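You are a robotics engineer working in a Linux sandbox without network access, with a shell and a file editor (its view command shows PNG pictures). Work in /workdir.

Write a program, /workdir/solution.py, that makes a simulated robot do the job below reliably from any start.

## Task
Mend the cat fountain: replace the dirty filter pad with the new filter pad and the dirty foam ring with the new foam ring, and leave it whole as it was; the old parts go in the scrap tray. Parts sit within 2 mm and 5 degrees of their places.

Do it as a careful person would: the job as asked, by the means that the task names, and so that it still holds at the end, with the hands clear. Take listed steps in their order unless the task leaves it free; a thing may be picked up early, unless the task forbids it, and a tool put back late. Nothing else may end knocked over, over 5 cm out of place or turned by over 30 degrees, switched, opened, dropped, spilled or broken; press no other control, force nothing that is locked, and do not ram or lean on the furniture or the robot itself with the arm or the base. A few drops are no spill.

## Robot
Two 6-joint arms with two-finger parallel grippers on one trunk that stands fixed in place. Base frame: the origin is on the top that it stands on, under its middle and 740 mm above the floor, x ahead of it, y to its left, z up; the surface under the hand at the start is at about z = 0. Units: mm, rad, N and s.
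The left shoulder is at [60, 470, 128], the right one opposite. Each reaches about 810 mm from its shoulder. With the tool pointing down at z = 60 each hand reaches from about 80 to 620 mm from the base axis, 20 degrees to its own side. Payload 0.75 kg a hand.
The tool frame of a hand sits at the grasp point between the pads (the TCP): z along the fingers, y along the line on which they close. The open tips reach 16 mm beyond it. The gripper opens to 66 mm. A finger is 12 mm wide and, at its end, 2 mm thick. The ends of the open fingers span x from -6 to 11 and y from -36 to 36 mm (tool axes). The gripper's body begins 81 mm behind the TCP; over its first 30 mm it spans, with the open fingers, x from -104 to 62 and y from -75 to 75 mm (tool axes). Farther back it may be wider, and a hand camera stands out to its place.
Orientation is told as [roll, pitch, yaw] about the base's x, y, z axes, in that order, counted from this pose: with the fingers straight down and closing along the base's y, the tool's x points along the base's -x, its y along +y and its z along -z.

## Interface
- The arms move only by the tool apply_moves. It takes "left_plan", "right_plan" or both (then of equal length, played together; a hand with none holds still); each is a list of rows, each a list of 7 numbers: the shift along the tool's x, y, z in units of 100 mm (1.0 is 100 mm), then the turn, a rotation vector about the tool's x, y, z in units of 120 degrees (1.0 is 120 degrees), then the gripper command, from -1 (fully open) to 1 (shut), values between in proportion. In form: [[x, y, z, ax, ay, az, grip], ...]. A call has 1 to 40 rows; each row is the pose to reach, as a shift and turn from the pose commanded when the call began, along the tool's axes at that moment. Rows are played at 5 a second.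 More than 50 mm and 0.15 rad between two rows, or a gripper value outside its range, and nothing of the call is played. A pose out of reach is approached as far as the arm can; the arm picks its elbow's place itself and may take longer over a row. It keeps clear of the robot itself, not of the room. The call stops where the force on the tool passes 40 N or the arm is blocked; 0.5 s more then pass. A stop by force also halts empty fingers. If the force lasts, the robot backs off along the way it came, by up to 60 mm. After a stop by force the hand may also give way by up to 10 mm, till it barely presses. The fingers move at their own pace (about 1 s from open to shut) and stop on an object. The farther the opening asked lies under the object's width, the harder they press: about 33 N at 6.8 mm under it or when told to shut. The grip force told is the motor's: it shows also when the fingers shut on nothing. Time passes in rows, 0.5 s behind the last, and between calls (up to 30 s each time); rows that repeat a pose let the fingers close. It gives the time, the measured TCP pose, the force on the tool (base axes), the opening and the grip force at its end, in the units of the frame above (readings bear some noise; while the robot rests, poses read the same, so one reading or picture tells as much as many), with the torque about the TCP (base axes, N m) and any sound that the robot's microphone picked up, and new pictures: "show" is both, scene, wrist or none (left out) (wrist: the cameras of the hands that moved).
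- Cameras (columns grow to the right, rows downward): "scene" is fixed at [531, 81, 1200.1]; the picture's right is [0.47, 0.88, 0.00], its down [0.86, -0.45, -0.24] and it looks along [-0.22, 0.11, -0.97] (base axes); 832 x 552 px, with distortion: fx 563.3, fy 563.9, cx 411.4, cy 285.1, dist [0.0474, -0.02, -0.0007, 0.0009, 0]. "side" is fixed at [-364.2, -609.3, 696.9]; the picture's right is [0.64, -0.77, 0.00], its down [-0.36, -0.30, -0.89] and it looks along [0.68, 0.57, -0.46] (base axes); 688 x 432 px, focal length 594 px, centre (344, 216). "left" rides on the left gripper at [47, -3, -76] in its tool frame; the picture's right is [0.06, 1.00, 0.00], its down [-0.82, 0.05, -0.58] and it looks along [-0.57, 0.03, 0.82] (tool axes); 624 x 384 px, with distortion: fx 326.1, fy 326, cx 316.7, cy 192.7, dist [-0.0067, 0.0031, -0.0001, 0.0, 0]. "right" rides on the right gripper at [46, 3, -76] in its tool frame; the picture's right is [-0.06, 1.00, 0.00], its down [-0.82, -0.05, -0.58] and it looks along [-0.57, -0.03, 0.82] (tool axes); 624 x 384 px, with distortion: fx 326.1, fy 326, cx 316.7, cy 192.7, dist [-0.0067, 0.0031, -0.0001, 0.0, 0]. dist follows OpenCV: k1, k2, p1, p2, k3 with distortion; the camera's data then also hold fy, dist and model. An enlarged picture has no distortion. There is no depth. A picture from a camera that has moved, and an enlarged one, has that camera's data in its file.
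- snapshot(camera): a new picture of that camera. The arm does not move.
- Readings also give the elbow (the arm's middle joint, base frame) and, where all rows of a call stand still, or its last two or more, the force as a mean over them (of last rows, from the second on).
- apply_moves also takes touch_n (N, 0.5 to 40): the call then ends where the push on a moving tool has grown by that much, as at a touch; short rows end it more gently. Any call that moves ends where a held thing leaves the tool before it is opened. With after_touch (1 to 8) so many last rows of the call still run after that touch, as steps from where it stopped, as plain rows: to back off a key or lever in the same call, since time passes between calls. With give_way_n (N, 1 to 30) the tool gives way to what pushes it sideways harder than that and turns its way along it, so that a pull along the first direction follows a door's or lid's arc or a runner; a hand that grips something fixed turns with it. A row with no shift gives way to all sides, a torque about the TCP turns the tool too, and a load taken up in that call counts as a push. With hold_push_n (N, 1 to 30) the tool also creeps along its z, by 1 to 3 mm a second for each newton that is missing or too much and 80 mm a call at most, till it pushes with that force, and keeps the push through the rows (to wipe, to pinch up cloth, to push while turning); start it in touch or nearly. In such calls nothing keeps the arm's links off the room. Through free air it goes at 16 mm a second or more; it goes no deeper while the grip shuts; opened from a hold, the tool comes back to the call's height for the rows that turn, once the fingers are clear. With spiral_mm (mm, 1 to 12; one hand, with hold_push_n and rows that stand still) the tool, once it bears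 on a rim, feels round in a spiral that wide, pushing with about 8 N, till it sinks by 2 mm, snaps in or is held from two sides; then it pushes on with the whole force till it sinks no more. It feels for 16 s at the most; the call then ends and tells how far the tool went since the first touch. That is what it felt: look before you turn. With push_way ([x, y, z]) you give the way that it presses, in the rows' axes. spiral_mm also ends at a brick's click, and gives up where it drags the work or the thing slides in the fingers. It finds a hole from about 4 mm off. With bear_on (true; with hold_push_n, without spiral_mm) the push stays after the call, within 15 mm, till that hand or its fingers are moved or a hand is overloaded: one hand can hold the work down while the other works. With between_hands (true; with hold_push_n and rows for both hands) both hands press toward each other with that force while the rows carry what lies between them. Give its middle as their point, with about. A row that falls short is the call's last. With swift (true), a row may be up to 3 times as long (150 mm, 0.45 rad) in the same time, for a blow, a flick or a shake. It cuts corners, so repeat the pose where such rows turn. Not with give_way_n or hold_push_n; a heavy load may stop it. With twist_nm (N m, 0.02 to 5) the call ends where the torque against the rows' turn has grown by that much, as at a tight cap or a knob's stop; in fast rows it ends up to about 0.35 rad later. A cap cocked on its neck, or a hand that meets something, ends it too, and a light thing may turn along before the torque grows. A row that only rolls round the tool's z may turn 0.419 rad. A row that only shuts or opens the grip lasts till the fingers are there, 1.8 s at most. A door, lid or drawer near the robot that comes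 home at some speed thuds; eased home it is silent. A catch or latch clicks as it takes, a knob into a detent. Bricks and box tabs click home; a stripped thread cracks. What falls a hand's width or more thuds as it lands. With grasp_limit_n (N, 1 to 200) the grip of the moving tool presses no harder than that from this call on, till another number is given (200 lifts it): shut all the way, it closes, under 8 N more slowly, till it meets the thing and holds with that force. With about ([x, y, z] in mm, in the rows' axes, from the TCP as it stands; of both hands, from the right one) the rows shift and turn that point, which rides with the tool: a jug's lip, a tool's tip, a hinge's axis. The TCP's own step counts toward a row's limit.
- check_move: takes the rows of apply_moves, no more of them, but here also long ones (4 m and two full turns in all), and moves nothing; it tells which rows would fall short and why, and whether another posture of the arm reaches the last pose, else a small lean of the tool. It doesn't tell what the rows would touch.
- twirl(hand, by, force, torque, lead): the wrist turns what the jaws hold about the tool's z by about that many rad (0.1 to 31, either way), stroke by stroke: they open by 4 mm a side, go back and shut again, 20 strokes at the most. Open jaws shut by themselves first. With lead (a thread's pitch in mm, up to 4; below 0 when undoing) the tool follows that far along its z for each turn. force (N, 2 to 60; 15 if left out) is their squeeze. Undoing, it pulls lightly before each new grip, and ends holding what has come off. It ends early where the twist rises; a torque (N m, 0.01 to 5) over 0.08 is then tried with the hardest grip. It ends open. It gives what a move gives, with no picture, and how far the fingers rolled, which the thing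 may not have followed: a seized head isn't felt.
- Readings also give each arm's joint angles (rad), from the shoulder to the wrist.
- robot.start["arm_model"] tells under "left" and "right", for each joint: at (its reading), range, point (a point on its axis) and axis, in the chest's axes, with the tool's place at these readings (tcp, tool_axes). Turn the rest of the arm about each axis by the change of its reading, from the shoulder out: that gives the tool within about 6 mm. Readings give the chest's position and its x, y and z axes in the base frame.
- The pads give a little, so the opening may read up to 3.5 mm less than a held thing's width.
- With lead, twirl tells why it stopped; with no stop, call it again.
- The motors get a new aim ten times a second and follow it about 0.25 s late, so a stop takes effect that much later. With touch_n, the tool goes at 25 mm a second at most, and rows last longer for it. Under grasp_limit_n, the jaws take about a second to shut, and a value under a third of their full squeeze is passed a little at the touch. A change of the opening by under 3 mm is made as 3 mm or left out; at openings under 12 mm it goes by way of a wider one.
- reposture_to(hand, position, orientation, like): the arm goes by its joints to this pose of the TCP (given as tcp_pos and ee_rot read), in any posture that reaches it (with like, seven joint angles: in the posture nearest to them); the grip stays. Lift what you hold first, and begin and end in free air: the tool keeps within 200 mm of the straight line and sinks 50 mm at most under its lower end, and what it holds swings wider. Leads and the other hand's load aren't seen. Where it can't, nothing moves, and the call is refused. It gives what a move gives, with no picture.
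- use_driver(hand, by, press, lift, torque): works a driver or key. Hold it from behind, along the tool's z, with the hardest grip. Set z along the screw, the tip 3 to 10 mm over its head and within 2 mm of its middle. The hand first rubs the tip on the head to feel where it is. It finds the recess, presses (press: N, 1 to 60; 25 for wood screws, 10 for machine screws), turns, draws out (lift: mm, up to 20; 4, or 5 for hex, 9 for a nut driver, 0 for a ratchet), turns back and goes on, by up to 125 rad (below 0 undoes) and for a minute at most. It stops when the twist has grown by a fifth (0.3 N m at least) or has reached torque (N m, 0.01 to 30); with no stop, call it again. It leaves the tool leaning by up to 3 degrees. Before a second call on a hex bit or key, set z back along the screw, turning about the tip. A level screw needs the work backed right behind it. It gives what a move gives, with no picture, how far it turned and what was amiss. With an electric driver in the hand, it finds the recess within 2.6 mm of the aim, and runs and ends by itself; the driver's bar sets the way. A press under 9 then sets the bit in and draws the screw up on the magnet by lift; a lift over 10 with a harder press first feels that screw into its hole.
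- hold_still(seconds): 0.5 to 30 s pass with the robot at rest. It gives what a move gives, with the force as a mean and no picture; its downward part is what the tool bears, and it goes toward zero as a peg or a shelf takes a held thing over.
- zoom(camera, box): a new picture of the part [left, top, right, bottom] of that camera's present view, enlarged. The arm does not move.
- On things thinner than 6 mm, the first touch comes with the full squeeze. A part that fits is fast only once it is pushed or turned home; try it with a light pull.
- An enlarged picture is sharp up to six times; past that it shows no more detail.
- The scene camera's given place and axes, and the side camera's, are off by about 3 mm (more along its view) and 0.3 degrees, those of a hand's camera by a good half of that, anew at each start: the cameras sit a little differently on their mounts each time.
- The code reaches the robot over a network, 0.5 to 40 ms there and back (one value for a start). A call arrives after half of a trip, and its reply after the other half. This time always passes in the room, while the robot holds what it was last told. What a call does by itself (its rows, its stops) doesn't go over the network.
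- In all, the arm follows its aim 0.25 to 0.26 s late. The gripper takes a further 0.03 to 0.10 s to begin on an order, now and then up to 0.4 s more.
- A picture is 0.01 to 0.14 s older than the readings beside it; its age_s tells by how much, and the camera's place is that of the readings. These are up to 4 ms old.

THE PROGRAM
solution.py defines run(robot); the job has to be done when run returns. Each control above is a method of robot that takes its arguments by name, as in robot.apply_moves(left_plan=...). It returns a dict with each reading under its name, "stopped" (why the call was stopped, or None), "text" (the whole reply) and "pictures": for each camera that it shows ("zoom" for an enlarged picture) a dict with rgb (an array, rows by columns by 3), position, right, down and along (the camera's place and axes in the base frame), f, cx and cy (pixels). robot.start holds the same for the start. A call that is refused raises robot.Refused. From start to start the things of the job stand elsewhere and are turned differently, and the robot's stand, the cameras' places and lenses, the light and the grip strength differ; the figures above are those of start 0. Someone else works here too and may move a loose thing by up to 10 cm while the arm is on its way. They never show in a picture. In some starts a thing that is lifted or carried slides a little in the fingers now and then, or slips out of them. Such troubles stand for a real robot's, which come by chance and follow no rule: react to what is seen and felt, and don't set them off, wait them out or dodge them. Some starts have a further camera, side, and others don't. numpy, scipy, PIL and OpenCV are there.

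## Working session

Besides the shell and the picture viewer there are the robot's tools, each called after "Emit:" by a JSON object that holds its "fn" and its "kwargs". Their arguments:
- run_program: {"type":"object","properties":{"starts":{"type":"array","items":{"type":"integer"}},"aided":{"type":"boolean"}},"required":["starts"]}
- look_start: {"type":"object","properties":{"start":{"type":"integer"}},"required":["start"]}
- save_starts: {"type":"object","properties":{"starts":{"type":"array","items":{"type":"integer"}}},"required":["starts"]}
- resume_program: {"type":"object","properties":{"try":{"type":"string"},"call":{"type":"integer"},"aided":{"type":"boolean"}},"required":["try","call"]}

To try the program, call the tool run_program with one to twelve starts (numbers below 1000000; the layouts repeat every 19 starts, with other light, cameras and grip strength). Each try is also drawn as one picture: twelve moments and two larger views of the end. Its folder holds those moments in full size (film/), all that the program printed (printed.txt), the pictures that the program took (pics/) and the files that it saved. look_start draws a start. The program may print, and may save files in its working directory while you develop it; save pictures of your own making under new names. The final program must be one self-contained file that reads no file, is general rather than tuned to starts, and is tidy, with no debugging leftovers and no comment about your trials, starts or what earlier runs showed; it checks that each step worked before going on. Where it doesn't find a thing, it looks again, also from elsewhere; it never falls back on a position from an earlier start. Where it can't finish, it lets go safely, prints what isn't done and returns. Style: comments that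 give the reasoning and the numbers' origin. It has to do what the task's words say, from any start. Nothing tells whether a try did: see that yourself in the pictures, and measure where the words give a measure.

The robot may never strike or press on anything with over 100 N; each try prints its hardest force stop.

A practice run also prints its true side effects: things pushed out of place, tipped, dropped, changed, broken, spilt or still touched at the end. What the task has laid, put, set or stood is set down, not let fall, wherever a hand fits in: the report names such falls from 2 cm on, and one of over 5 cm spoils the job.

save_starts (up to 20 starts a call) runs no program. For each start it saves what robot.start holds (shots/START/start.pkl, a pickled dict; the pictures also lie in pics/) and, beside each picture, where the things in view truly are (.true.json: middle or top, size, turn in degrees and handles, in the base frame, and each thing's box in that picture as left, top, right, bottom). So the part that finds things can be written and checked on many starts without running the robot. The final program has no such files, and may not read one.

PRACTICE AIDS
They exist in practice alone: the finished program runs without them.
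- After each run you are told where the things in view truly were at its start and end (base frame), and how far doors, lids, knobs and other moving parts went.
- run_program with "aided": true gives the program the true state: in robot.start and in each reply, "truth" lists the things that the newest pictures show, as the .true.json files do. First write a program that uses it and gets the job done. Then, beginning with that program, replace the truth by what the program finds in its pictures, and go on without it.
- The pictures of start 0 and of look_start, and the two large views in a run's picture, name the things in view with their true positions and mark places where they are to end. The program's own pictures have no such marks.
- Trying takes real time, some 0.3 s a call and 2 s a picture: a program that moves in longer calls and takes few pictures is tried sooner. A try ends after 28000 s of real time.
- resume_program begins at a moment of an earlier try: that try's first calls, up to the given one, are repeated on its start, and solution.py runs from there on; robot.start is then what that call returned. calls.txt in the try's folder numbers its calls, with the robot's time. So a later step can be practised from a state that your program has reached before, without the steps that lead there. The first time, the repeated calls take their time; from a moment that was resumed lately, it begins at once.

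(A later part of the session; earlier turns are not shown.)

```bash
cd /workdir && cat src/10_geometry.py src/30_vision.py
```

```text
"""Mends the cat fountain: a new filter pad and a new foam ring go in, and the dirty ones go to the scrap tray.

From the bottom up, these parts are threaded on the pump's riser tube: foam ring, pump cage, filter holder, filter pad,
steel dome and flower spout. The left arm takes them off one by one, stands the clean ones on free spots of the table
and threads them back together with the new ones. The right arm helps where the left one does not reach, as at the tray.

Things are found by fitting the edges of their known shapes to pictures. The same fits calibrate the arms, whose
readings are several degrees off. Each step is checked by sight or by feel; after a setback the program sees how things
stand and begins that step again.

Lengths are in mm, angles in rad and forces in N, in the robot's base frame unless noted otherwise.
"""

import contextlib
import itertools
import math

import cv2
import numpy as np
from scipy.spatial.transform import Rotation

DEG = math.pi / 180
UP = np.array([0.0, 0.0, 1.0])
TOOL_DOWN = np.diag([-1.0, 1.0, -1.0])      # the tool's axes at roll = pitch = yaw = 0


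class Setback(Exception):
    """A step did not work out; it is worth looking again and trying anew."""


class NoWay(Setback):
    """The arm cannot get to any of the poses in question."""


class DeadEnd(Exception):
    """The job cannot go on."""


# ---------------------------------------------------------------- geometry

def turn(vector):
    return cv2.Rodrigues(np.asarray(vector, float))[0]


def turn_vector(matrix):
    return Rotation.from_matrix(matrix).as_rotvec()


def turn_about(axis, angle):
    """The turn about x, y or z (0, 1, 2); an array of angles gives an array of turns."""
    matrix = np.zeros(np.shape(angle) + (3, 3))
    a, b = (axis + 1) % 3, (axis + 2) % 3
    matrix[..., axis, axis] = 1
    matrix[..., a, a] = matrix[..., b, b] = np.cos(angle)
    matrix[..., b, a] = np.sin(angle)
    matrix[..., a, b] = -np.sin(angle)
    return matrix


def turn_x(angle):
    return turn_about(0, angle)


def turn_y(angle):
    return turn_about(1, angle)


def turn_z(angle):
    return turn_about(2, angle)


def turn_between(a, b):
    """The smallest turn that takes the unit vector a to b."""
    axis = np.cross(a, b)
    size = norm(axis)
    if size < 1e-9:
        return np.eye(3) if a @ b > 0 else turn_x(math.pi)
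    return turn(axis / size * math.atan2(size, a @ b))


def norm(vector):
    return float(np.linalg.norm(vector))


def wrap(angle, period=2 * math.pi):
    return (angle + period / 2) % period - period / 2


def heading(angle):
    return np.array([math.cos(angle), math.sin(angle), 0.0])


def circle(radius, z, count):
    """Points and tangents of a circle round the z axis."""
    angles = (np.arange(count) + 0.5) * 2 * math.pi / count
    cos, sin = np.cos(angles), np.sin(angles)
    return (np.column_stack([radius * cos, radius * sin, np.full(count, float(z))]),
            np.column_stack([-sin, cos, np.zeros(count)]))


def segment(a, b, count):
    """Points and tangents of the straight edge from a to b."""
    a, b = np.array(a, float), np.array(b, float)
    return a + np.outer((np.arange(count) + 0.5) / count, b - a), np.tile((b - a) / norm(b - a), (count, 1))


def joined(edges):
    return tuple(np.concatenate(column) for column in zip(*edges))


def repeated(edge, times):
    """An edge and its copies, evenly spread round the z axis."""
    turns = turn_z(np.arange(times) * 2 * math.pi / times)
    return joined([(edge[0] @ R.T, edge[1] @ R.T) for R in turns])


class Pose:
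    """A place p and axes R (columns). A part's frame sits in the middle of its foot, with z up its axis."""

    def __init__(self, p=(0, 0, 0), R=None):
        self.p = np.array(p, float)
        self.R = np.eye(3) if R is None else np.array(R, float)

    def __mul__(self, other):
        return Pose(self.p + self.R @ other.p, self.R @ other.R)

    def inverse(self):
        return Pose(-self.R.T @ self.p, self.R.T)

    def carry(self, points):
        return np.asarray(points) @ self.R.T + self.p

    def moved(self, shift):
        return Pose(self.p + shift, self.R)

    def raised(self, height):
        return Pose(self.p + height * UP, self.R)

    def spun(self, angle):
        return Pose(self.p, self.R @ turn_z(angle))

    def at(self, height):
        """The point of the z axis at this height."""
        return self.p + height * self.R[:, 2]

    @property
    def tilt(self):
        return math.acos(np.clip(self.R[2, 2], -1, 1))

    @property
    def yaw(self):
        level = turn_between(self.R[:, 2], UP) @ self.R
        return math.atan2(level[1, 0], level[0, 0])


def standing(xy, z=0.0, yaw=0.0):
    return Pose([xy[0], xy[1], z], turn_z(yaw))


def between(a, b, t):
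    return Pose(a.p + t * (b.p - a.p), turn(t * turn_vector(b.R @ a.R.T)) @ a.R)


def way_length(a, b):
    """From one pose to another; a radian of turn counts as 250 mm."""
    return max(norm(b.p - a.p), 250 * norm(turn_vector(b.R @ a.R.T)))


def apart(a, b):
    """The distance of two points seen from above."""
    return math.hypot(a[0] - b[0], a[1] - b[1])


# ---------------------------------------------------------------- pictures

EDGE_FLOOR = 1.2        # the least step in tone per pixel that counts as an edge; grain stays below it


def is_green(red, green, blue):
    """By this measure the table has about 0.13, and 0.08 where it shines; the floor stays under 0.05."""
    return 2 * green - red - blue > 0.065 * (red + green + blue + 1)


def white_balance(picture):
    """Gains that undo a camera's cast toward red or blue: the table, which fills much of the picture, has as much of
    the one as of the other."""
    red, green, blue = np.reshape(picture["rgb"], (-1, 3)).T + 1.0
    cast = np.median(np.append((red / blue)[is_green(red, green, blue)], 1))
    return cast ** np.array([-0.5, 0, 0.5])


class View:
    """A picture with its camera. The camera's frame: x to the right, y down, z along the view."""

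    def __init__(self, picture, gains=1.0):
        self.rgb = np.clip(np.round(np.multiply(picture["rgb"], gains)), 0, 255).astype(np.uint8, order="C")
        self.height, self.width = self.rgb.shape[:2]
        axes = np.column_stack([picture["right"], picture["down"], picture["along"]])
        self.camera = Pose(picture["position"], Rotation.from_matrix(axes).as_matrix())
        self.focal = np.array([picture["f"], picture.get("fy") or picture["f"]], float)
        self.centre = np.array([picture["cx"], picture["cy"]], float) - 0.5     # arrays count from pixel middles
        dist = picture.get("dist")
        self.dist = np.zeros(5) if dist is None else np.array(dist, float)
        self.hidden = np.zeros((self.height, self.width), np.uint8)     # where the fingers are
        self.joints = None                                              # a hand's picture: the arm's angles
        # The square root evens out the contrast between dim and bright pictures and patches.
        tone = np.sqrt(self.rgb.astype(np.float32) + 8)
        self.tone = cv2.GaussianBlur(tone * (100 / tone.mean()), (0, 0), 0.8)
        self._edge_maps = None

    def project(self, points):
        local = (np.asarray(points, float) - self.camera.p) @ self.camera.R
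        depth = np.maximum(local[..., 2], 1.0)
        x, y = np.clip(local[..., 0] / depth, -1.5, 1.5), np.clip(local[..., 1] / depth, -1.5, 1.5)
        k1, k2, p1, p2, k3 = self.dist
        rr = x * x + y * y
        gain = 1 + rr * (k1 + rr * (k2 + rr * k3))
        bent = np.stack([x * gain + 2 * p1 * x * y + p2 * (rr + 2 * x * x),
                         y * gain + p1 * (rr + 2 * y * y) + 2 * p2 * x * y], -1)
        return self.centre + self.focal * bent

    def ray(self, pixel):
        """The unit vector through this pixel."""
        bent = ((np.asarray(pixel, float) - self.centre) / self.focal).reshape(1, 1, 2)
        way = self.camera.R @ np.append(cv2.undistortPoints(bent, np.eye(3), self.dist), 1)
        return way / norm(way)

    def scale(self, point):
        """Pixels per mm at this point."""
        return self.focal[0] / max(norm(point - self.camera.p), 1.0)

    def shows(self, pixels, margin=2):
        u, v = pixels[..., 0], pixels[..., 1]
        inside = (u > margin) & (u < self.width - 1 - margin) & (v > margin) & (v < self.height - 1 - margin)
        column = np.clip(u, 0, self.width - 1).astype(int)
        row = np.clip(v, 0, self.height - 1).astype(int)
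        return inside & (self.hidden[row, column] == 0)

    @staticmethod
    def sample(image, pixels):
        grid = np.asarray(pixels, np.float32).reshape(-1, pixels.shape[-2], 2)
        values = cv2.remap(image, grid, None, cv2.INTER_LINEAR, borderMode=cv2.BORDER_REPLICATE)
        return values.reshape(pixels.shape[:-1] + image.shape[2:])

    def edge_maps(self):
        """For 8 directions: near 1 beside an edge that runs across it, near 0 on a plain surface."""
        if self._edge_maps is None:
            dx = cv2.Sobel(self.tone, cv2.CV_32F, 1, 0, scale=1 / 8)
            dy = cv2.Sobel(self.tone, cv2.CV_32F, 0, 1, scale=1 / 8)
            xx, xy, yy = (dx * dx).sum(2), (dx * dy).sum(2), (dy * dy).sum(2)
            power = xx + yy
            knee = max(6 * float(np.median(power)), 2.0)        # most of a picture is plain: the median is grain
            maps = []
            for angle in np.arange(8) * math.pi / 4:
                aligned = ((xx - yy) * math.cos(angle) + 2 * xy * math.sin(angle)) / (power + 1e-6)
                strength = np.maximum(aligned, 0) ** 2 * power / (power + knee)
                strength[self.hidden > 0] = 0
                maps.append(cv2.GaussianBlur(strength.astype(np.float32), (0, 0), 1.2))
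            self._edge_maps = np.stack(maps)
        return self._edge_maps


class Shape:
    """A turned body. outline: its section as (radius, height) corners. circles: the edges that show well, as
    (radius, height), or as (radius, height, rounding) for the outer (+) or inner (-) contour of a rounded lip.
    walls: (radius, from, to) of cylinders whose flanks show. marks: further edges as (points, tangents), which
    come round again after a turn by period, and lie lower by thickness when seen from below."""

    def __init__(self, outline=(), circles=(), walls=(), marks=None, period=None, thickness=0.0):
        self.outline = list(outline)
        self.faces = list(zip(self.outline, self.outline[1:] + self.outline[:1]))
        self.circles, self.walls, self.marks, self.period = list(circles), list(walls), marks, period
        self.thickness = thickness
        self.radius = max((r for r, _ in outline), default=0)
        self.height = max((z for _, z in outline), default=0)
        self.skin = np.concatenate([np.zeros((0, 3))] + [         # points all over it, 4 mm apart
            circle(r, z, math.ceil(r * math.pi / 2) + 1)[0] for a, b in self.faces
            for r, z in np.linspace(a, b, math.ceil(math.dist(a, b) / 4), endpoint=False)])

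    def edges(self, eye):
        """Points and tangents of the edges as seen from eye (all in the shape's frame)."""
        edges = [] if self.marks is None else [(self.marks[0] - (eye[2] < 0) * self.thickness * UP, self.marks[1])]
        for radius, z, *rounding in self.circles:
            points, tangents = circle(radius, z, int(np.clip(3 * radius, 24, 150)))
            if rounding:
                across = np.cross(tangents, eye - points)
                points += rounding[0] * across / np.linalg.norm(across, axis=1, keepdims=True)
            edges.append((points, tangents))
        aside = math.hypot(eye[0], eye[1])
        for radius, low, high in self.walls:
            if aside > 1.5 * radius:
                for side in (1, -1):
                    flank = (radius + 0.02) * heading(math.atan2(eye[1], eye[0]) + side * math.acos(radius / aside))
                    edges.append(segment(flank + low * UP, flank + high * UP, int((high - low) / 2)))
        return joined(edges)

    def hides(self, points, eye):
        """Which points have this body between them and the eye (all in the shape's frame)."""
        way = eye - points
        way = way / np.linalg.norm(way, axis=1, keepdims=True)
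        hidden = np.zeros(len(points), bool)
        pp, pw, ww = [(a[:, :2] * b[:, :2]).sum(1) for a, b in ((points, points), (points, way), (way, way))]
        with np.errstate(all="ignore"):
            for (r0, z0), (r1, z1) in self.faces:       # t > 0.8 mm: an edge is not hidden by its own faces
                if z0 == z1:
                    t = (z0 - points[:, 2]) / way[:, 2]
                    radius = np.sqrt(pp + 2 * t * pw + t * t * ww)
                    hidden |= (t > 0.8) & (radius > min(r0, r1)) & (radius < max(r0, r1))
                elif r0 or r1:
                    slope = (r1 - r0) / (z1 - z0)
                    radius, growth = r0 + slope * (points[:, 2] - z0), slope * way[:, 2]
                    a, b, c = ww - growth ** 2, pw - radius * growth, pp - radius ** 2
                    root = np.sqrt(b * b - a * c)
                    for t in ((-b - root) / a, (-b + root) / a):
                        z = points[:, 2] + t * way[:, 2]
                        hidden |= (t > 0.8) & (z > min(z0, z1)) & (z < max(z0, z1))
        return hidden


class Squeezed(Shape):
    """A soft body, pressed along its y axis to this part of its width."""

    def __init__(self, shape, part):
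        super().__init__(shape.outline, shape.circles, shape.walls)
        self.scale = np.array([1, part, 1])

    def edges(self, eye):
        points, tangents = super().edges(eye / self.scale)
        return points * self.scale, tangents * self.scale

    def hides(self, points, eye):
        return super().hides(points / self.scale, eye / self.scale)


class Sighting:
    """A fitted pose. count: how many edge points were found; share: their part of those in view. weight: the
    inverse covariance of (shift, turn) about the pose, in base axes."""

    def __init__(self, pose, share=0.0, count=0, weight=None):
        self.pose, self.share, self.count, self.weight = pose, share, count, weight

    @property
    def merit(self):
        return self.share ** 2 * self.count


class Model:
    """What is looked for: a rigid group of (shape, pose in the group), and the (shape, pose) that may hide it."""

    def __init__(self, bodies, others=()):
        self.bodies, self.others = list(bodies), list(others)
        self.period = max(shape.period or 0 for shape, _ in self.bodies)
        self.middle = float(np.mean([place.p[2] + shape.height / 2 for shape, place in self.bodies]))

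    def visible_edges(self, view, pose):
        edges = []
        for shape, place in self.bodies:
            points, tangents = shape.edges((pose * place).inverse().carry(view.camera.p))
            edges.append((place.carry(points), tangents @ place.R.T))
        points, tangents = joined(edges)
        keep = view.shows(view.project(pose.carry(points)))
        for shape, place in [(shape, pose * place) for shape, place in self.bodies] + self.others:
            back = place.inverse()
            keep[keep] = ~shape.hides(back.carry(pose.carry(points[keep])), back.carry(view.camera.p))
        return points[keep], tangents[keep]


def pixels_and_normals(view, pose, points, tangents):
    pixels = view.project(pose.carry(points))
    along = view.project(pose.carry(points + 0.1 * tangents)) - pixels
    along /= np.linalg.norm(along, axis=-1, keepdims=True) + 1e-9
    return pixels, np.stack([along[..., 1], -along[..., 0]], -1)


def edge_score(view, pixels, normals):
    """How well the picture's edges lie along each set of pixels (the last but one axis), 0 to 1."""
    kind = np.round(np.arctan2(normals[..., 1], normals[..., 0]) / (math.pi / 8)).astype(int) % 8
    column = np.clip(np.round(pixels[..., 0]), 0, view.width - 1).astype(int)
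    row = np.clip(np.round(pixels[..., 1]), 0, view.height - 1).astype(int)
    return view.edge_maps()[kind, row, column].mean(-1)


def edge_candidates(view, pixels, normals, reach):
    """Along each normal: the offsets of the picture's edges and their strengths (0 where there is none)."""
    steps = np.arange(-reach - 1, reach + 1.01, 0.5)
    line = pixels[:, None] + steps[None, :, None] * normals[:, None]
    profile = view.sample(view.tone, line)
    slope = np.linalg.norm(profile[:, 2:] - profile[:, :-2], axis=2)
    before, middle, after = slope[:, :-2], slope[:, 1:-1], slope[:, 2:]
    offsets = steps[2:-2] + 0.25 * np.clip((before - after) / (before - 2 * middle + after - 1e-6), -1, 1)
    peak = (middle > before) & (middle >= after) & (middle > EDGE_FLOOR) & view.shows(line[:, 2:-2], 1)
    return offsets, np.where(peak, middle, 0)


def spread(across, height, tilt, yaw=10):
    """How far off a guess may be: standard deviations in mm and degrees."""
    return np.array([across, across, height, tilt * DEG, tilt * DEG, yaw * DEG])


def fit(view, model, guess, doubt, blur=4.0):
    """Pulls the model's edges onto the picture's, from a guess that is up to blur pixels off."""
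    pose, prior = guess, np.diag(1 / doubt ** 2)
    widths = [blur]
    while widths[-1] > 0.8:
        widths.append(max(widths[-1] * 0.6, 0.8))
    for width in widths + [0.8]:
        points, tangents = model.visible_edges(view, pose)
        if len(points) < 20:
            return Sighting(guess)
        start, normals = pixels_and_normals(view, pose, points, tangents)
        offsets, strengths = edge_candidates(view, start, normals, math.ceil(2.5 * width) + 1)
        rows = np.arange(len(points))
        for _ in range(4):
            world = pose.carry(points)
            pixels = view.project(world)
            gaps = offsets - ((pixels - start) * normals).sum(1)[:, None]
            best = (np.sqrt(strengths) * np.exp(-0.5 * (gaps / width) ** 2)).argmax(1)
            gap, strength = gaps[rows, best], strengths[rows, best]
            # The errors of neighbouring points go together, so each counts as if it were 2 pixels wide.
            trust = strength / (strength + 2 * EDGE_FLOOR) / (1 + (gap / width) ** 2) ** 2 / 2 ** 2
            slide = np.column_stack([((view.project(world + 0.01 * axis) - pixels) * normals).sum(1) / 0.01
                                     for axis in np.eye(3)])
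            jacobian = np.hstack([slide, np.cross(world - pose.p, slide)])
            weight = (jacobian.T * trust) @ jacobian
            away = np.r_[pose.p - guess.p, turn_vector(pose.R @ guess.R.T)]
            step = np.linalg.solve(weight + prior, (jacobian.T * trust) @ gap - prior @ away)
            pose = Pose(pose.p + step[:3], turn(step[3:]) @ pose.R)
    if not model.period:        # nothing shows a round body's turn
        pose = Pose(pose.p, turn_between(guess.R[:, 2], pose.R[:, 2]) @ guess.R)
    found = (strength > 0) & (np.abs(gap) < 0.9)
    return Sighting(pose, float(found.mean()), int(found.sum()), weight)


def fused(sightings, guess, doubt):
    """The pose that agrees best with all these sightings of it."""
    weight, pull = np.diag(1 / doubt ** 2), np.zeros(6)
    for seen in sightings:
        weight = weight + seen.weight
        pull = pull + seen.weight @ np.r_[seen.pose.p - guess.p, turn_vector(seen.pose.R @ guess.R.T)]
    step = np.linalg.solve(weight, pull)
    return Pose(guess.p + step[:3], turn(step[3:]) @ guess.R)


def best_spin(view, model, pose):
    """The turn about the model's own axis at which its marks lie best on the picture's edges."""
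    points, tangents = model.visible_edges(view, pose)
    if not model.period or len(points) < 20:
        return pose
    poses = [pose.spun(angle) for angle in np.linspace(-0.5, 0.5, 31) * model.period]
    return max(poses, key=lambda spun: edge_score(view, *pixels_and_normals(view, spun, points, tangents)))


def slid(view, model, pose, reach, keep):
    """Slides the model's image by up to reach mm. Gives the best few (score, ray to its middle)."""
    points, tangents = model.visible_edges(view, pose)
    if len(points) < 20:
        return []
    thin = max(1, len(points) // 150)
    pixels, normals = pixels_and_normals(view, pose, points[::thin], tangents[::thin])
    middle = pose.at(model.middle)
    span = reach * view.scale(middle)
    line = np.linspace(-span, span, 2 * int(np.clip(span / 1.5, 1, 40)) + 1)
    shifts = np.stack(np.meshgrid(line, line), -1)
    scores = edge_score(view, pixels + shifts[:, :, None], normals).astype(np.float32)
    scores *= min(1, len(points) / 60)                  # a few points fit anywhere
    peaks = scores >= cv2.dilate(scores, np.ones((5, 5), np.uint8))
    best = sorted(zip(scores[peaks].tolist(), shifts[peaks].tolist()), reverse=True)[:keep]
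    return [(score, view.ray(view.project(middle) + shift)) for score, shift in best]


def search(view, model, guess, doubt, reach, depths=(0,), spins=1, tries=3):
    """Looks within reach mm of the guess, at these depths along the view and so many turns about its axis."""
    toward = guess.at(model.middle) - view.camera.p
    distance, toward = norm(toward), toward / norm(toward)
    found = []
    for depth, spin in itertools.product(depths, np.arange(spins if model.period else 1) / spins):
        pose = guess.moved(depth * toward).spun(wrap(spin, 1) * model.period)
        for score, ray in slid(view, model, pose, reach, tries):
            found.append((score, pose, ray, distance + depth))
    best = Sighting(guess)
    for _, pose, ray, distance in sorted(found, key=lambda item: -item[0])[:tries]:
        starts = [pose.moved((ray - toward) * distance)]
        if doubt[3] > 3 * DEG:                          # the image may as well be off because the camera is askew
            swing = turn_between(toward, ray)
            starts.append(Pose(view.camera.p + swing @ (pose.p - view.camera.p), swing @ pose.R))
        for start in starts:
            best = max(best, fit(view, model, start, doubt), key=lambda seen: seen.merit)
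    # Edges that run side by side, like those of a rim, can hold a fit one edge off: shake it along the view.
    for nudge in (0, 0.03, -0.03, 0.06, -0.06):
        if best.count and (nudge == 0 or best.share < 0.9):
            pose = best.pose.moved(np.clip(nudge * distance, -doubt[2], doubt[2]) * toward)
            best = max(best, fit(view, model, best_spin(view, model, pose), doubt, 2.5), key=lambda seen: seen.merit)
    return best
```

```bash
cd /workdir && grep -c white_balance runs/044_start325670/solution.py; cat src/35_parts.py src/40_arm.py
```

```text
0


# ---------------------------------------------------------------- the things of the job
# All sizes are in mm and were measured by fitting these shapes to pictures from many sides.

TUBE_TOP = 138.0        # everything is threaded on the pump's riser tube, whose top is chamfered

BOWL = Shape([(0, 0), (76, 0), (84.7, 79), (83.7, 79.7), (80.7, 79.7), (79.7, 79), (79.5, 64), (74, 64), (70, 6),
              (15, 6), (15, 41.7), (6, 41.7), (6, 134), (4.3, TUBE_TOP), (0, TUBE_TOP)],
             [(83.7, 78.7, 1.3), (80.7, 78.7, -1.3), (73.9, 64), (6, 41.7), (4.3, TUBE_TOP)], [(6, 41.7, 134)])
RING = Shape([(16.3, 0), (25.5, 0), (25.5, 26), (16.3, 26)],
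             [(25.5, 0), (25.5, 26), (16.3, 26), (16.3, 0)], [(25.5, 0, 26)])
CAGE = Shape([(27, 0), (29.8, 0), (29.8, 37.2), (12, 37.2), (12, 50.6), (7, 50.6), (7, 35), (27, 35)],
             [(29.8, 0), (29.8, 37.2), (12, 37.2), (12, 50.6), (7, 50.6)], [(29.8, 0, 37.2), (12, 37.2, 50.6)])
DOME = Shape([(78, 0), (78, 6), (85, 6), (85, 8), (20, 30.5), (14, 30.5), (14, 48), (7, 48), (7, 28)],
             [(85, 8), (20, 30.5), (14, 48), (7, 48)], [(14, 30.5, 48)])


def holder_shape():
    """White on white shows badly, so the three rings of holes in its floor do much of the work."""
    rim, along = circle(2, 3, 6)
    holes = [repeated((rim + [radius, 0, 0], along), count) for radius, count in ((28, 12), (44.3, 24), (60.7, 24))]
    return Shape([(7, 0), (77.4, 0), (77.4, 9.2), (74.3, 9.2), (74.3, 3), (13.5, 3), (13.5, 32.3), (12, 34), (7, 34)],
                 [(77.4, 0), (77.4, 9.2), (74.3, 9.2), (13.5, 32.3), (7, 34)], [(13.5, 3, 32.3)],
                 joined(holes), 30 * DEG)


def pad_shape(spoke, rim):
    """Half a spoke's width and the rim's inner radius as they show: against white, their flanks add to them."""
    sides = joined([segment((24, y, 7.5), (63, y, 7.5), 10) for y in (spoke, -spoke)])
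    return Shape([(14.3, 0), (69, 0), (69, 7.5), (rim, 7.5), (rim, 7), (20.9, 7), (20.9, 20.5), (14.3, 20.5)],
                 [(69, 0), (69, 7.5), (rim, 7.5), (20.9, 7), (20.9, 20.5), (14.3, 20.5)], (),
                 repeated(sides, 6), 60 * DEG)


def flower_shape():
    """Six petals of radius 12.7, 14.3 from the axis, round a knob; the notches between them lie on the y axis."""
    points, tangents = circle(12.7, 27, 48)
    free = points[:, 0] > 12.7 * math.cos(60 * DEG)
    return Shape([(0, 0), (11.5, 0), (11.5, 18), (23, 22), (23, 26.5), (9, 22.4), (9, 29.8), (0, 33)],
                 [(9, 29.8), (9, 22.4), (11.5, 0), (6.5, 0)], [(11.5, 0, 18)],
                 repeated((points[free] + [14.3, 0, 0], tangents[free]), 6), 60 * DEG, thickness=5.5)


def tray_shape():
    """The straight stretches of its rim, 250 by 170 and 30 high, with x along it; its corners are rounded."""
    shape = Shape(marks=repeated(joined([segment((-100, 85, 30), (100, 85, 30), 50),
                                         segment((125, -60, 30), (125, 60, 30), 30)]), 2))
    shape.period = math.pi
    x, y = np.mgrid[-125:126:2.5, -85:86:2.5].reshape(2, -1)
    shape.skin = np.column_stack([x, y, np.where((np.abs(x) > 121) | (np.abs(y) > 81), 30, 0)])
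    shape.radius, shape.height = 125, 30
    return shape


TRAY_HALF, TRAY_FLOOR = np.array([125.0, 85.0]), 4.0
FIRM = 15.0             # N: a grip that holds the steel dome well and spares the plastic parts

_labels = itertools.count()


class Thing:
    """pose: where it was last seen. label: names that stay in one place, for the arms' calibration. roughness: how
    far off its fitted pose may be because its shape is not known exactly."""

    def __init__(self, name, shape, roughness=spread(0.15, 0.3, 0.1)):
        self.name, self.shape, self.roughness = name, shape, roughness
        self.pose, self.label = None, None
        self.blends_in = False      # in this light it has passed for the table, as the pale bowl may
        self.touched()

    def touched(self):
        self.label = next(_labels)

    def looks_right(self, view, pose):
        return True

    def turned_like(self, pose, earlier):
        """Its marks tell its turn only within their period; the rest is known from how it was moved."""
        change, period = earlier.yaw - pose.yaw, self.shape.period
        return pose.spun(period * round(change / period) if period else change)


class Part(Thing):
    """seat: the height of its foot in the fountain.
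    hold: the height at which it is gripped and its width there. foot_hold: the same for a part that may land on its
        head. notched: it is gripped across its y axis.
    gates: heights of its foot at which it enters a close fit on the way down.
    patch: (radius, height) of a surface that tells by its colour whether it is a dirty one.
    lean, leeway: of the hand that takes it in or out. force: of the grip, in N.
    empty: fingers that come closer than this hold at most what runs through the part."""

    def __init__(self, name, shape, seat, hold, gates, foot_hold=None, notched=False, patch=None, dirty=False,
                 lean=0.0, leeway=15 * DEG, force=FIRM, empty=15):
        super().__init__(name, shape)
        self.seat, self.gates, self.patch, self.dirty = seat, gates, patch, dirty
        self.hold, self.foot_hold, self.notched = hold, foot_hold, notched
        self.pinch, self.width = hold
        self.lean, self.leeway, self.force, self.empty = lean, leeway, force, empty
        self.home_yaw = None        # its turn in the fountain at the start
        self.lost_at = None         # its last known pose, until it is found again

    def falls(self):
        """The tilts at which it may lie after a fall, in groups, the likely ones first (degrees)."""
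        return [(0,), (12, 24, 36), (55, 72, 90)] + ([(180,), (110, 135, 160)] if self.foot_hold else [])

    def on_its_head(self):
        return bool(self.foot_hold) and self.pose.tilt > 110 * DEG

    def grasp(self, yaw, lean):
        """The pose of a hand that grips the part where it lies; lean counts from the part's own axis."""
        axes = turn_between(UP, self.pose.R[:, 2] * (-1 if self.on_its_head() else 1)) @ hand_axes(yaw, lean)
        return Pose(self.pose.at(self.pinch) - axes @ PINCH, axes)

    def goes_in(self, grip):
        """Whether a hand that holds it so stays clear of the tube and the bowl down to the seat."""
        axis, slide = grip.R[:, 2], grip.at(self.pinch) - PINCH
        return abs(lean_of(grip) - self.lean) < self.leeway and slide @ axis < 6 and norm(np.cross(slide, axis)) < 5

    def looks_right(self, view, pose):
        """Old and new parts differ in colour alone: (R - B) / (R + B) is about 0.2 on the old ones' brown and -0.4 on
        the new ones' blue."""
        if self.patch is None:
            return True
        pixels = view.project(pose.carry(circle(*self.patch, 40)[0]))
        pixels = pixels[view.shows(pixels)]
        if len(pixels) < 5:
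            return True
        red, _, blue = view.sample(view.rgb, pixels).astype(float).T
        return (np.median((red - blue) / (red + blue + 1)) > -0.1) == self.dirty


def ring_part(name, dirty):
    # The tube stands 95 mm above the ring and would hit the body of an upright hand, 81 mm behind the TCP. Leaning by
    # 26 degrees lets it pass on the far side while the camera clears the bowl's rim, down to 5 mm below this pinch.
    # The new ring's foam is soft and has to stay round enough to go over the pump's neck: it gets the lightest grip.
    return Part(name, RING, 17, (23, 51), (TUBE_TOP, 42), patch=(21, 26), dirty=dirty, lean=26 * DEG, leeway=4 * DEG,
                force=FIRM if dirty else 1.0)


def pad_part(name, dirty):
    shape = pad_shape(1.25, 66) if dirty else pad_shape(1.7, 65.4)
    return Part(name, shape, 67.5, (17.5, 42), (TUBE_TOP, 98), patch=(17.6, 20.5), dirty=dirty, empty=33)


# ---------------------------------------------------------------- the arms
# Link sizes and ranges are those of robot.start["arm_model"], written as one chain that serves both arms:
# base about z, shoulder and elbow about y, wrist about x, y and x.

UPPER_ARM = np.array([59.55, 0.0, 300.0])
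FOREARM, WRIST = 300.0, 199.7
WRIST_TO_TOOL = np.array([[0.0, 0, 1], [0, 1, 0], [-1, 0, 0]])
LOWEST = np.array([-2.95, -1.75, -1.2, -2.9, 0.15, -2.9])       # the ranges, less a margin; the elbow never quite
HIGHEST = np.array([2.95, 1.17, 1.48, 2.9, 2.14, 2.9])          # straightens, and the wrist stays bent
FULL_OPENING = 66.0
PINCH = np.array([2.5, 0.0, 8.0])       # the middle of the fingertips' flat faces, in the tool's frame

# A finger as the hand's camera shows it, with y counted from its gripping face: the hulls of its blade and its
# carriage, and three edges near its tip.
FINGER_HULLS = [[(-2.5, 0, 16), (8, 0, 16), (8, 4.5, 16), (-2.5, 4.5, 16), (19, 5, -33), (19, 24, -33), (-27, 6, -58),
                 (-27, 26, -58), (19, 6, -58), (19, 26, -58)],
                list(itertools.product((-27, 27), (13, 42), (-50, -62))) + [(19, 10, -35), (19, 24, -35)]]
FINGER_EDGES = [((-2, 0.2, 15), (-14, 3.4, -20), 20), ((-1, 0.15, 16), (7, 0.15, 16), 6),
                ((7.85, 4.5, 15.3), (15.15, 18, -19), 20)]


def on_both_fingers(points, opening):
    points = np.array(points, float) + [0, opening / 2, 0]
    return points, points * [1, -1, 1]


def chain(q):
    """The tool's place (from the shoulder) and axes at the angles q; q may be an array of postures."""
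    upper = turn_z(q[..., 0]) @ turn_y(q[..., 1])
    fore = upper @ turn_y(q[..., 2])
    hand = fore @ turn_x(q[..., 3]) @ turn_y(q[..., 4]) @ turn_x(q[..., 5])
    return upper @ UPPER_ARM + FOREARM * fore[..., 0] + WRIST * hand[..., 0], hand @ WRIST_TO_TOOL


def unchain(pose):
    """The angles that put the tool at this pose (from the shoulder), elbow up. Too far a pose gives a straight arm."""
    wrist = pose.at(-WRIST)
    upper, span = norm(UPPER_ARM), norm(wrist)
    lift = math.atan2(wrist[2], math.hypot(wrist[0], wrist[1]))
    at_shoulder = math.acos(np.clip((upper ** 2 + span ** 2 - FOREARM ** 2) / (2 * upper * span), -1, 1))
    at_wrist = math.acos(np.clip((FOREARM ** 2 + span ** 2 - upper ** 2) / (2 * FOREARM * span), -1, 1))
    base, fore = math.atan2(wrist[1], wrist[0]), at_wrist - lift
    shoulder = math.atan2(UPPER_ARM[2], UPPER_ARM[0]) - lift - at_shoulder
    rest = (turn_z(base) @ turn_y(fore)).T @ pose.R @ WRIST_TO_TOOL.T
    return np.array([base, shoulder, fore - shoulder, math.atan2(rest[1, 0], -rest[2, 0]),
                     math.acos(np.clip(rest[0, 0], -1, 1)), math.atan2(rest[0, 1], rest[0, 2])])


def hand_axes(yaw, lean=0.0):
    """The fingers point down, and by lean toward yaw; the camera is then on the near side."""
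    return turn_z(yaw) @ turn_y(-lean) @ TOOL_DOWN


def lean_of(grip):
    """How far the hand leans while the part that it holds so is upright."""
    return math.atan2(-grip.R[0, 2], -grip.R[2, 2])


class Calibration:
    """The hand truly lies several degrees from where it is read. Errors in the joints' zeros and in the seats of the
    base and the tool explain that to about 0.3 mm. They are solved from all that the hand's camera has seen: each
    thing stands upright at a known height, and stays in one place as long as it bears the same label."""

    DOUBT = np.r_[np.array([2, 1, 1, 4, 4, 3]) * DEG, 6, 6, 4, 0.6 * DEG, 0.6 * DEG, 3, 3, 4, [0.4 * DEG] * 3]
    MISFIT = 30         # a true sighting adds about 5 to the sum of squares

    def __init__(self, shoulder):
        self.shoulder = shoulder
        self.errors = np.zeros(len(self.DOUBT))
        self.records = []       # (joints, the thing's pose in the tool's frame, whitening, label, height)
        self.anchors = {}       # label: its place as known beforehand; that ties the arm's frame to the scene's
        self.places = {}        # label: solved place
        self.cost = 0.0

    def frames(self, errors):
        return (Pose(self.shoulder + errors[6:9], turn([errors[9], errors[10], 0])),
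                Pose(errors[11:14], turn(errors[14:])))

    def tool(self, q):
        base, seat = self.frames(self.errors)
        return base * Pose(*chain(q + self.errors[:6])) * seat

    def joints(self, tool):
        base, seat = self.frames(self.errors)
        return unchain(base.inverse() * tool * seat.inverse()) - self.errors[:6]

    def add(self, q, seen, thing, height):
        """Takes the sighting in, unless it contradicts the earlier ones. Tells whether it did."""
        doubt = np.linalg.inv(seen.weight + np.diag(1 / spread(100, 100, 50, 50) ** 2)) + np.diag(thing.roughness ** 2)
        whitening = np.linalg.cholesky(np.linalg.inv(doubt[:5, :5])).T
        record = (q, self.tool(q).inverse() * seen.pose, whitening, thing.label, height)
        self.anchors.setdefault(thing.label, thing.pose.p[:2])
        attempts = [(self.records, self.places, self.cost)]
        if 0 < len(self.records) < 3:           # so few may be the ones at fault: then start afresh
            attempts.append(([], {}, 0.0))
        for records, places, cost in attempts:
            solved = self.solve(records + [record], {thing.label: seen.pose.p[:2], **places})
            if solved[2] < cost + self.MISFIT:
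                self.records = records + [record]
                self.errors, self.places, self.cost = solved
                return True
        return False

    def solve(self, records, places):
        q, poses, whitening, labels, heights = zip(*records)
        q, whitening = np.array(q), np.array(whitening)
        names = list(places)
        which = np.array([names.index(label) for label in labels])
        anchors = np.array([self.anchors[name] for name in names])
        feet, axes = np.array([pose.p for pose in poses]), np.array([pose.R[:, 2] for pose in poses])
        count = len(self.DOUBT)

        def misfits(unknowns):
            errors, spots = unknowns[:count] * self.DOUBT, unknowns[count:].reshape(-1, 2)
            base, seat = self.frames(errors)
            p, R = chain(q + errors[:6])
            foot = base.carry(p + np.einsum("nij,nj->ni", R, seat.carry(feet)))
            axis = np.einsum("nij,nj->ni", R, axes @ seat.R.T) @ base.R.T
            off = np.column_stack([foot[:, :2] - spots[which], foot[:, 2] - heights, -axis[:, 1], axis[:, 0]])
            # The scene camera is good to 4 mm. Its pull levels off, as the thing may have been moved since.
            pull = (spots - anchors) / 4
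            pull /= np.sqrt(1 + (pull ** 2).sum(1, keepdims=True) / 12)
            return np.concatenate([np.einsum("nij,nj->ni", whitening, off).ravel(), unknowns[:count], pull.ravel()])

        unknowns = np.r_[self.errors / self.DOUBT, np.ravel(list(places.values()))]
        for _ in range(6):
            now = misfits(unknowns)
            slopes = np.column_stack([(misfits(unknowns + 1e-4 * unit) - now) / 1e-4
                                      for unit in np.eye(len(unknowns))])
            step = np.linalg.solve(slopes.T @ slopes + 1e-4 * np.eye(len(unknowns)), -slopes.T @ now)
            unknowns += step
            if np.abs(step).max() < 0.02:
                break
        spots = unknowns[count:].reshape(-1, 2)
        return unknowns[:count] * self.DOUBT, dict(zip(names, spots)), float((misfits(unknowns) ** 2).sum())


class Link:
    """The robot, with its latest readings."""

    def __init__(self, robot):
        self.robot, self.readings = robot, robot.start
        self.gains = {camera: white_balance(picture) for camera, picture in robot.start["pictures"].items()}

    def call(self, control, **arguments):
        try:
            reply = getattr(self.robot, control)(**arguments)
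        except self.robot.Refused as refusal:
            raise Setback(f"{control} was refused: {refusal}") from refusal
        if "left_tcp_pos" in reply:
            self.readings = reply
        return reply

    def first_picture(self, camera):
        return View(self.robot.start["pictures"][camera], self.gains[camera])

    def picture(self, camera):
        return View(self.call("snapshot", camera=camera)["pictures"][camera], self.gains[camera])

    def enlarged(self, camera, box):
        return View(self.call("zoom", camera=camera, box=box)["pictures"]["zoom"], self.gains[camera])


def eased(length, stride):
    """Fractions of a way, one for each row: a brisk start and a slow arrival, since a joint that comes in fast
    overshoots into its friction band."""
    marks, left = [], length
    while left > 0.3:
        left -= min(stride, 4 + 1.5 * (length - left), 0.7 + 0.4 * left)
        marks.append(1 - max(left, 0) / length)
    return marks[:-1] + [1.0]


class Arm:
    """Moves the true hand. Friction leaves each joint short of its command by an angle that depends on the way it
    turns, so each command leads by that angle, which is learnt from the moves through free air."""

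    BAND = np.array([0.15, 0.9, 0.3, 0.1, 0.2, 0.12]) * DEG     # typical half widths of the friction bands
    SAG = np.array([0.0, -0.5, -0.3, 0.0, 0.0, 0.0]) * DEG      # and their typical middles
    STILL = np.array([0.02, 0.08, 0.04, 0.04, 0.04, 0.1]) * DEG     # not worth moving for: 0.5 mm at the most

    def __init__(self, link, side):
        self.link, self.side = link, side
        start = link.robot.start
        self.shoulder = np.round(np.add(start["chest position"], start["arm_model"][side]["point"][1]))
        self.calibration = Calibration(self.shoulder)
        self.lead = {1: self.SAG + self.BAND, -1: self.SAG - self.BAND}
        self.aim = self.joints()            # the posture that is commanded
        self.opening = FULL_OPENING
        self.held, self.grip = None, None   # the part in the fingers and its pose in the tool's frame
        self.mount = self.read_pose().inverse() * link.first_picture(side).camera      # in the tool's frame

    def reading(self, name):
        return np.array(self.link.readings[f"{self.side}_{name}"], float)

    def read_pose(self):
        return Pose(self.reading("tcp_pos"), Rotation.from_euler("xyz", self.reading("ee_rot")).as_matrix() @ TOOL_DOWN)

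    def joints(self):
        return unchain(self.read_pose().moved(-self.shoulder))

    def pose(self):
        return self.calibration.tool(self.joints())

    def has_measured(self, thing):
        return thing.label in self.calibration.places

    def bearing(self, point):
        return math.atan2(point[1] - self.shoulder[1], point[0] - self.shoulder[0])

    def reaches(self, pose):
        q = self.calibration.joints(pose)
        # With the wrist nearer than 110 mm to the base's axis, the hand comes too close to its own arm.
        return bool(np.all((q > LOWEST) & (q < HIGHEST))) and apart(pose.at(-WRIST), self.shoulder) > 110

    def take_command(self, aim):
        """Rows count from the commanded pose, which is not reported and creeps away from their sum. This call names
        it outright."""
        pose = Pose(*chain(aim)).moved(self.shoulder)
        self.link.call("reposture_to", hand=self.side, position=pose.p.tolist(),
                       orientation=Rotation.from_matrix(pose.R @ TOOL_DOWN).as_euler("xyz").tolist(),
                       like=self.reading("joint angles").tolist())
        self.aim = aim

    def plan(self, commands):
        """These postures as rows, in the form of a call's arguments."""
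        origin, rows, last = Pose(*chain(self.aim)).inverse(), [], np.zeros(3)
        for q in commands:
            step = origin * Pose(*chain(q))
            vector = turn_vector(step.R)
            if norm(vector - last) > math.pi:       # past half a turn: go on the same way round
                vector -= 2 * math.pi * vector / norm(vector)
            rows.append(np.r_[step.p / 100, vector / (120 * DEG), 1 - 2 * self.opening / FULL_OPENING].tolist())
            last = vector
        return {f"{self.side}_plan": rows}

    def can_follow(self, poses):
        """Only the robot knows how near it lets an arm come to its body."""
        reply = self.link.call("check_move", **self.plan([self.calibration.joints(pose) for pose in poses]))
        return "fall short" not in reply["text"]

    def play(self, commands, **options):
        """Sends postures in calls of 40 rows, none longer than the robot allows. Gives the reason if it stopped."""
        rows = []
        for last, q in zip([self.aim] + commands, commands):
            count = int(way_length(Pose(*chain(last)), Pose(*chain(q))) / 35) + 1
            rows.extend(np.linspace(last, q, count + 1)[1:])
        for first in range(0, len(rows), 40):
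            batch = rows[first:first + 40]
            stopped = self.link.call("apply_moves", **self.plan(batch), **options)["stopped"]
            self.aim = self.joints() if stopped else batch[-1]
            if stopped:
                return stopped
        return None

    def follow(self, poses, trust):
        """Leads the hand through these poses, one a row. trust: the part of a miss that is laid to friction."""
        farthest = self.joints()
        lead = np.clip(self.aim - farthest, self.lead[-1], self.lead[1])
        way, commands = np.zeros(6), []
        for pose in poses:
            q = self.calibration.joints(pose)
            gone = q - farthest
            moving = (np.abs(gone) > self.STILL) | (gone * way > 0)
            way[moving], farthest[moving] = np.sign(gone[moving]), q[moving]
            lead = np.select([way > 0, way < 0], [self.lead[1], self.lead[-1]], lead)
            commands.append(q + lead)
        stopped = self.play(commands + commands[-1:])
        if stopped:
            raise Setback(f"the {self.side} arm was stopped: {stopped}")
        self.learn(way, trust * np.clip(q - self.joints(), -self.BAND - 0.2 * DEG, self.BAND + 0.2 * DEG))

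    def learn(self, way, short):
        """Part of a miss is laid to the band's width and part to its middle, which the other way shares."""
        for sign in (1, -1):
            self.lead[sign] = self.lead[sign] + np.select([way == sign, way == -sign], [1, 0.4]) * short
        middle = (self.lead[1] + self.lead[-1]) / 2
        half = np.clip((self.lead[1] - self.lead[-1]) / 2, 0.2 * self.BAND, 2.5 * self.BAND)
        self.lead = {1: middle + half, -1: middle - half}

    def along(self, corners, stride=20.0, trust=0.6):
        """From where the hand is by way of these poses, at up to stride mm a row."""
        corners = [self.pose()] + corners
        marks = np.cumsum([0] + [way_length(a, b) + 1e-6 for a, b in zip(corners, corners[1:])])
        poses = []
        for part in np.interp(np.array(eased(marks[-1], stride)) * marks[-1], marks, range(len(corners))):
            leg = min(int(part), len(corners) - 2)
            poses.append(between(corners[leg], corners[leg + 1], part - leg))
        self.follow(poses, trust)

    def line(self, goal, stride=20.0, trust=0.6):
        self.along([goal], stride, trust)

    def settle(self, goal, point=PINCH, across=0.6, height=1.5):
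        """Corrects until this point of the tool's frame is that near to where the goal has it."""
        for _ in range(6):
            off = self.pose().carry(point) - goal.carry(point)
            if norm(off[:2]) < across and abs(off[2]) < height:
                return
            self.line(goal)

    def set_fingers(self, opening, force=FIRM):
        """Gives the opening that the fingers come to."""
        self.opening = float(np.clip(opening, 0, FULL_OPENING))
        self.play([self.aim] * 2, grasp_limit_n=force)
        return float(self.reading("width"))

    def look(self):
        """A picture from the hand, with the camera where it truly is and the fingers masked out."""
        view = self.link.picture(self.side)
        view.joints = self.joints()
        for hull in FINGER_HULLS:
            for corners in on_both_fingers(hull, self.reading("width")):
                local = self.mount.inverse().carry(corners)
                pixels = view.centre + view.focal * local[:, :2] / local[:, 2:]
                cv2.fillConvexPoly(view.hidden, cv2.convexHull(np.round(pixels).astype(np.int32)), 1)
        view.hidden = cv2.dilate(view.hidden, np.ones((7, 7), np.uint8))
        return self.placed(view)

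    def placed(self, view):
        view.camera = self.calibration.tool(view.joints) * self.mount
        return view

    def find_fingers(self):
        """The camera sits up to 4 mm off on its mount. The open fingers in its picture tell how."""
        view = self.link.picture(self.side)
        view.camera = self.mount
        edges = [segment(a, b, count) for *ends, count in FINGER_EDGES for a, b in on_both_fingers(ends, FULL_OPENING)]
        seen = search(view, Model([(Shape(marks=joined(edges)), Pose())]), Pose(), spread(3, 3, 0.2, 0.2), 5,
                      depths=(-4, -2, 0, 2, 4))
        if seen.share > 0.7:
            self.mount = seen.pose.inverse() * self.mount

    def skin(self, opening):
        """Points all over the hand and what it holds, in the tool's frame, for keeping clear of things. The fingers
        follow FINGER_HULLS; the body and the camera are as the gripper's data give them."""
        blade = [(x, y, 16 - back) for back in np.linspace(0, 74, 9)
                 for x in (-2.5 - 0.34 * back, 2.75, 8 + 0.22 * back) for y in (0, 4.5 + 0.4 * back)]
        carriage = list(itertools.product((-27, 0, 27), (13, 28, 42), (-50,)))
        body = itertools.product(np.linspace(-104, 62, 12), np.linspace(-75, 75, 11), (-81, -111))
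        camera = itertools.product((47, 58, 70), (-15, 0, 15), (-74, -98))
        points = [*on_both_fingers(blade + carriage, opening), list(body), list(camera)]
        if self.held:
            points.append(self.grip.carry(self.held.shape.skin[::5]))
        return np.concatenate(points)

    def arc(self, start, goal, pull):
        """A way round the shoulder, drawn in by pull mm at its middle, as a function of 0 to 1."""
        ends = []
        for pose in (start, goal):
            bearing, yaw = self.bearing(pose.p), Pose(R=pose.R @ TOOL_DOWN).yaw
            slant = turn_vector(turn_z(-yaw) @ pose.R @ TOOL_DOWN)
            ends.append(np.r_[bearing, apart(pose.p, self.shoulder), pose.p[2], bearing + wrap(yaw - bearing), slant])

        def pose_at(t):
            bearing, radius, z, yaw, *slant = ends[0] + t * (ends[1] - ends[0])
            place = self.shoulder + (radius - pull * math.sin(math.pi * t)) * heading(bearing)
            return Pose([place[0], place[1], z], turn_z(yaw) @ turn(slant) @ TOOL_DOWN)
        return pose_at
```

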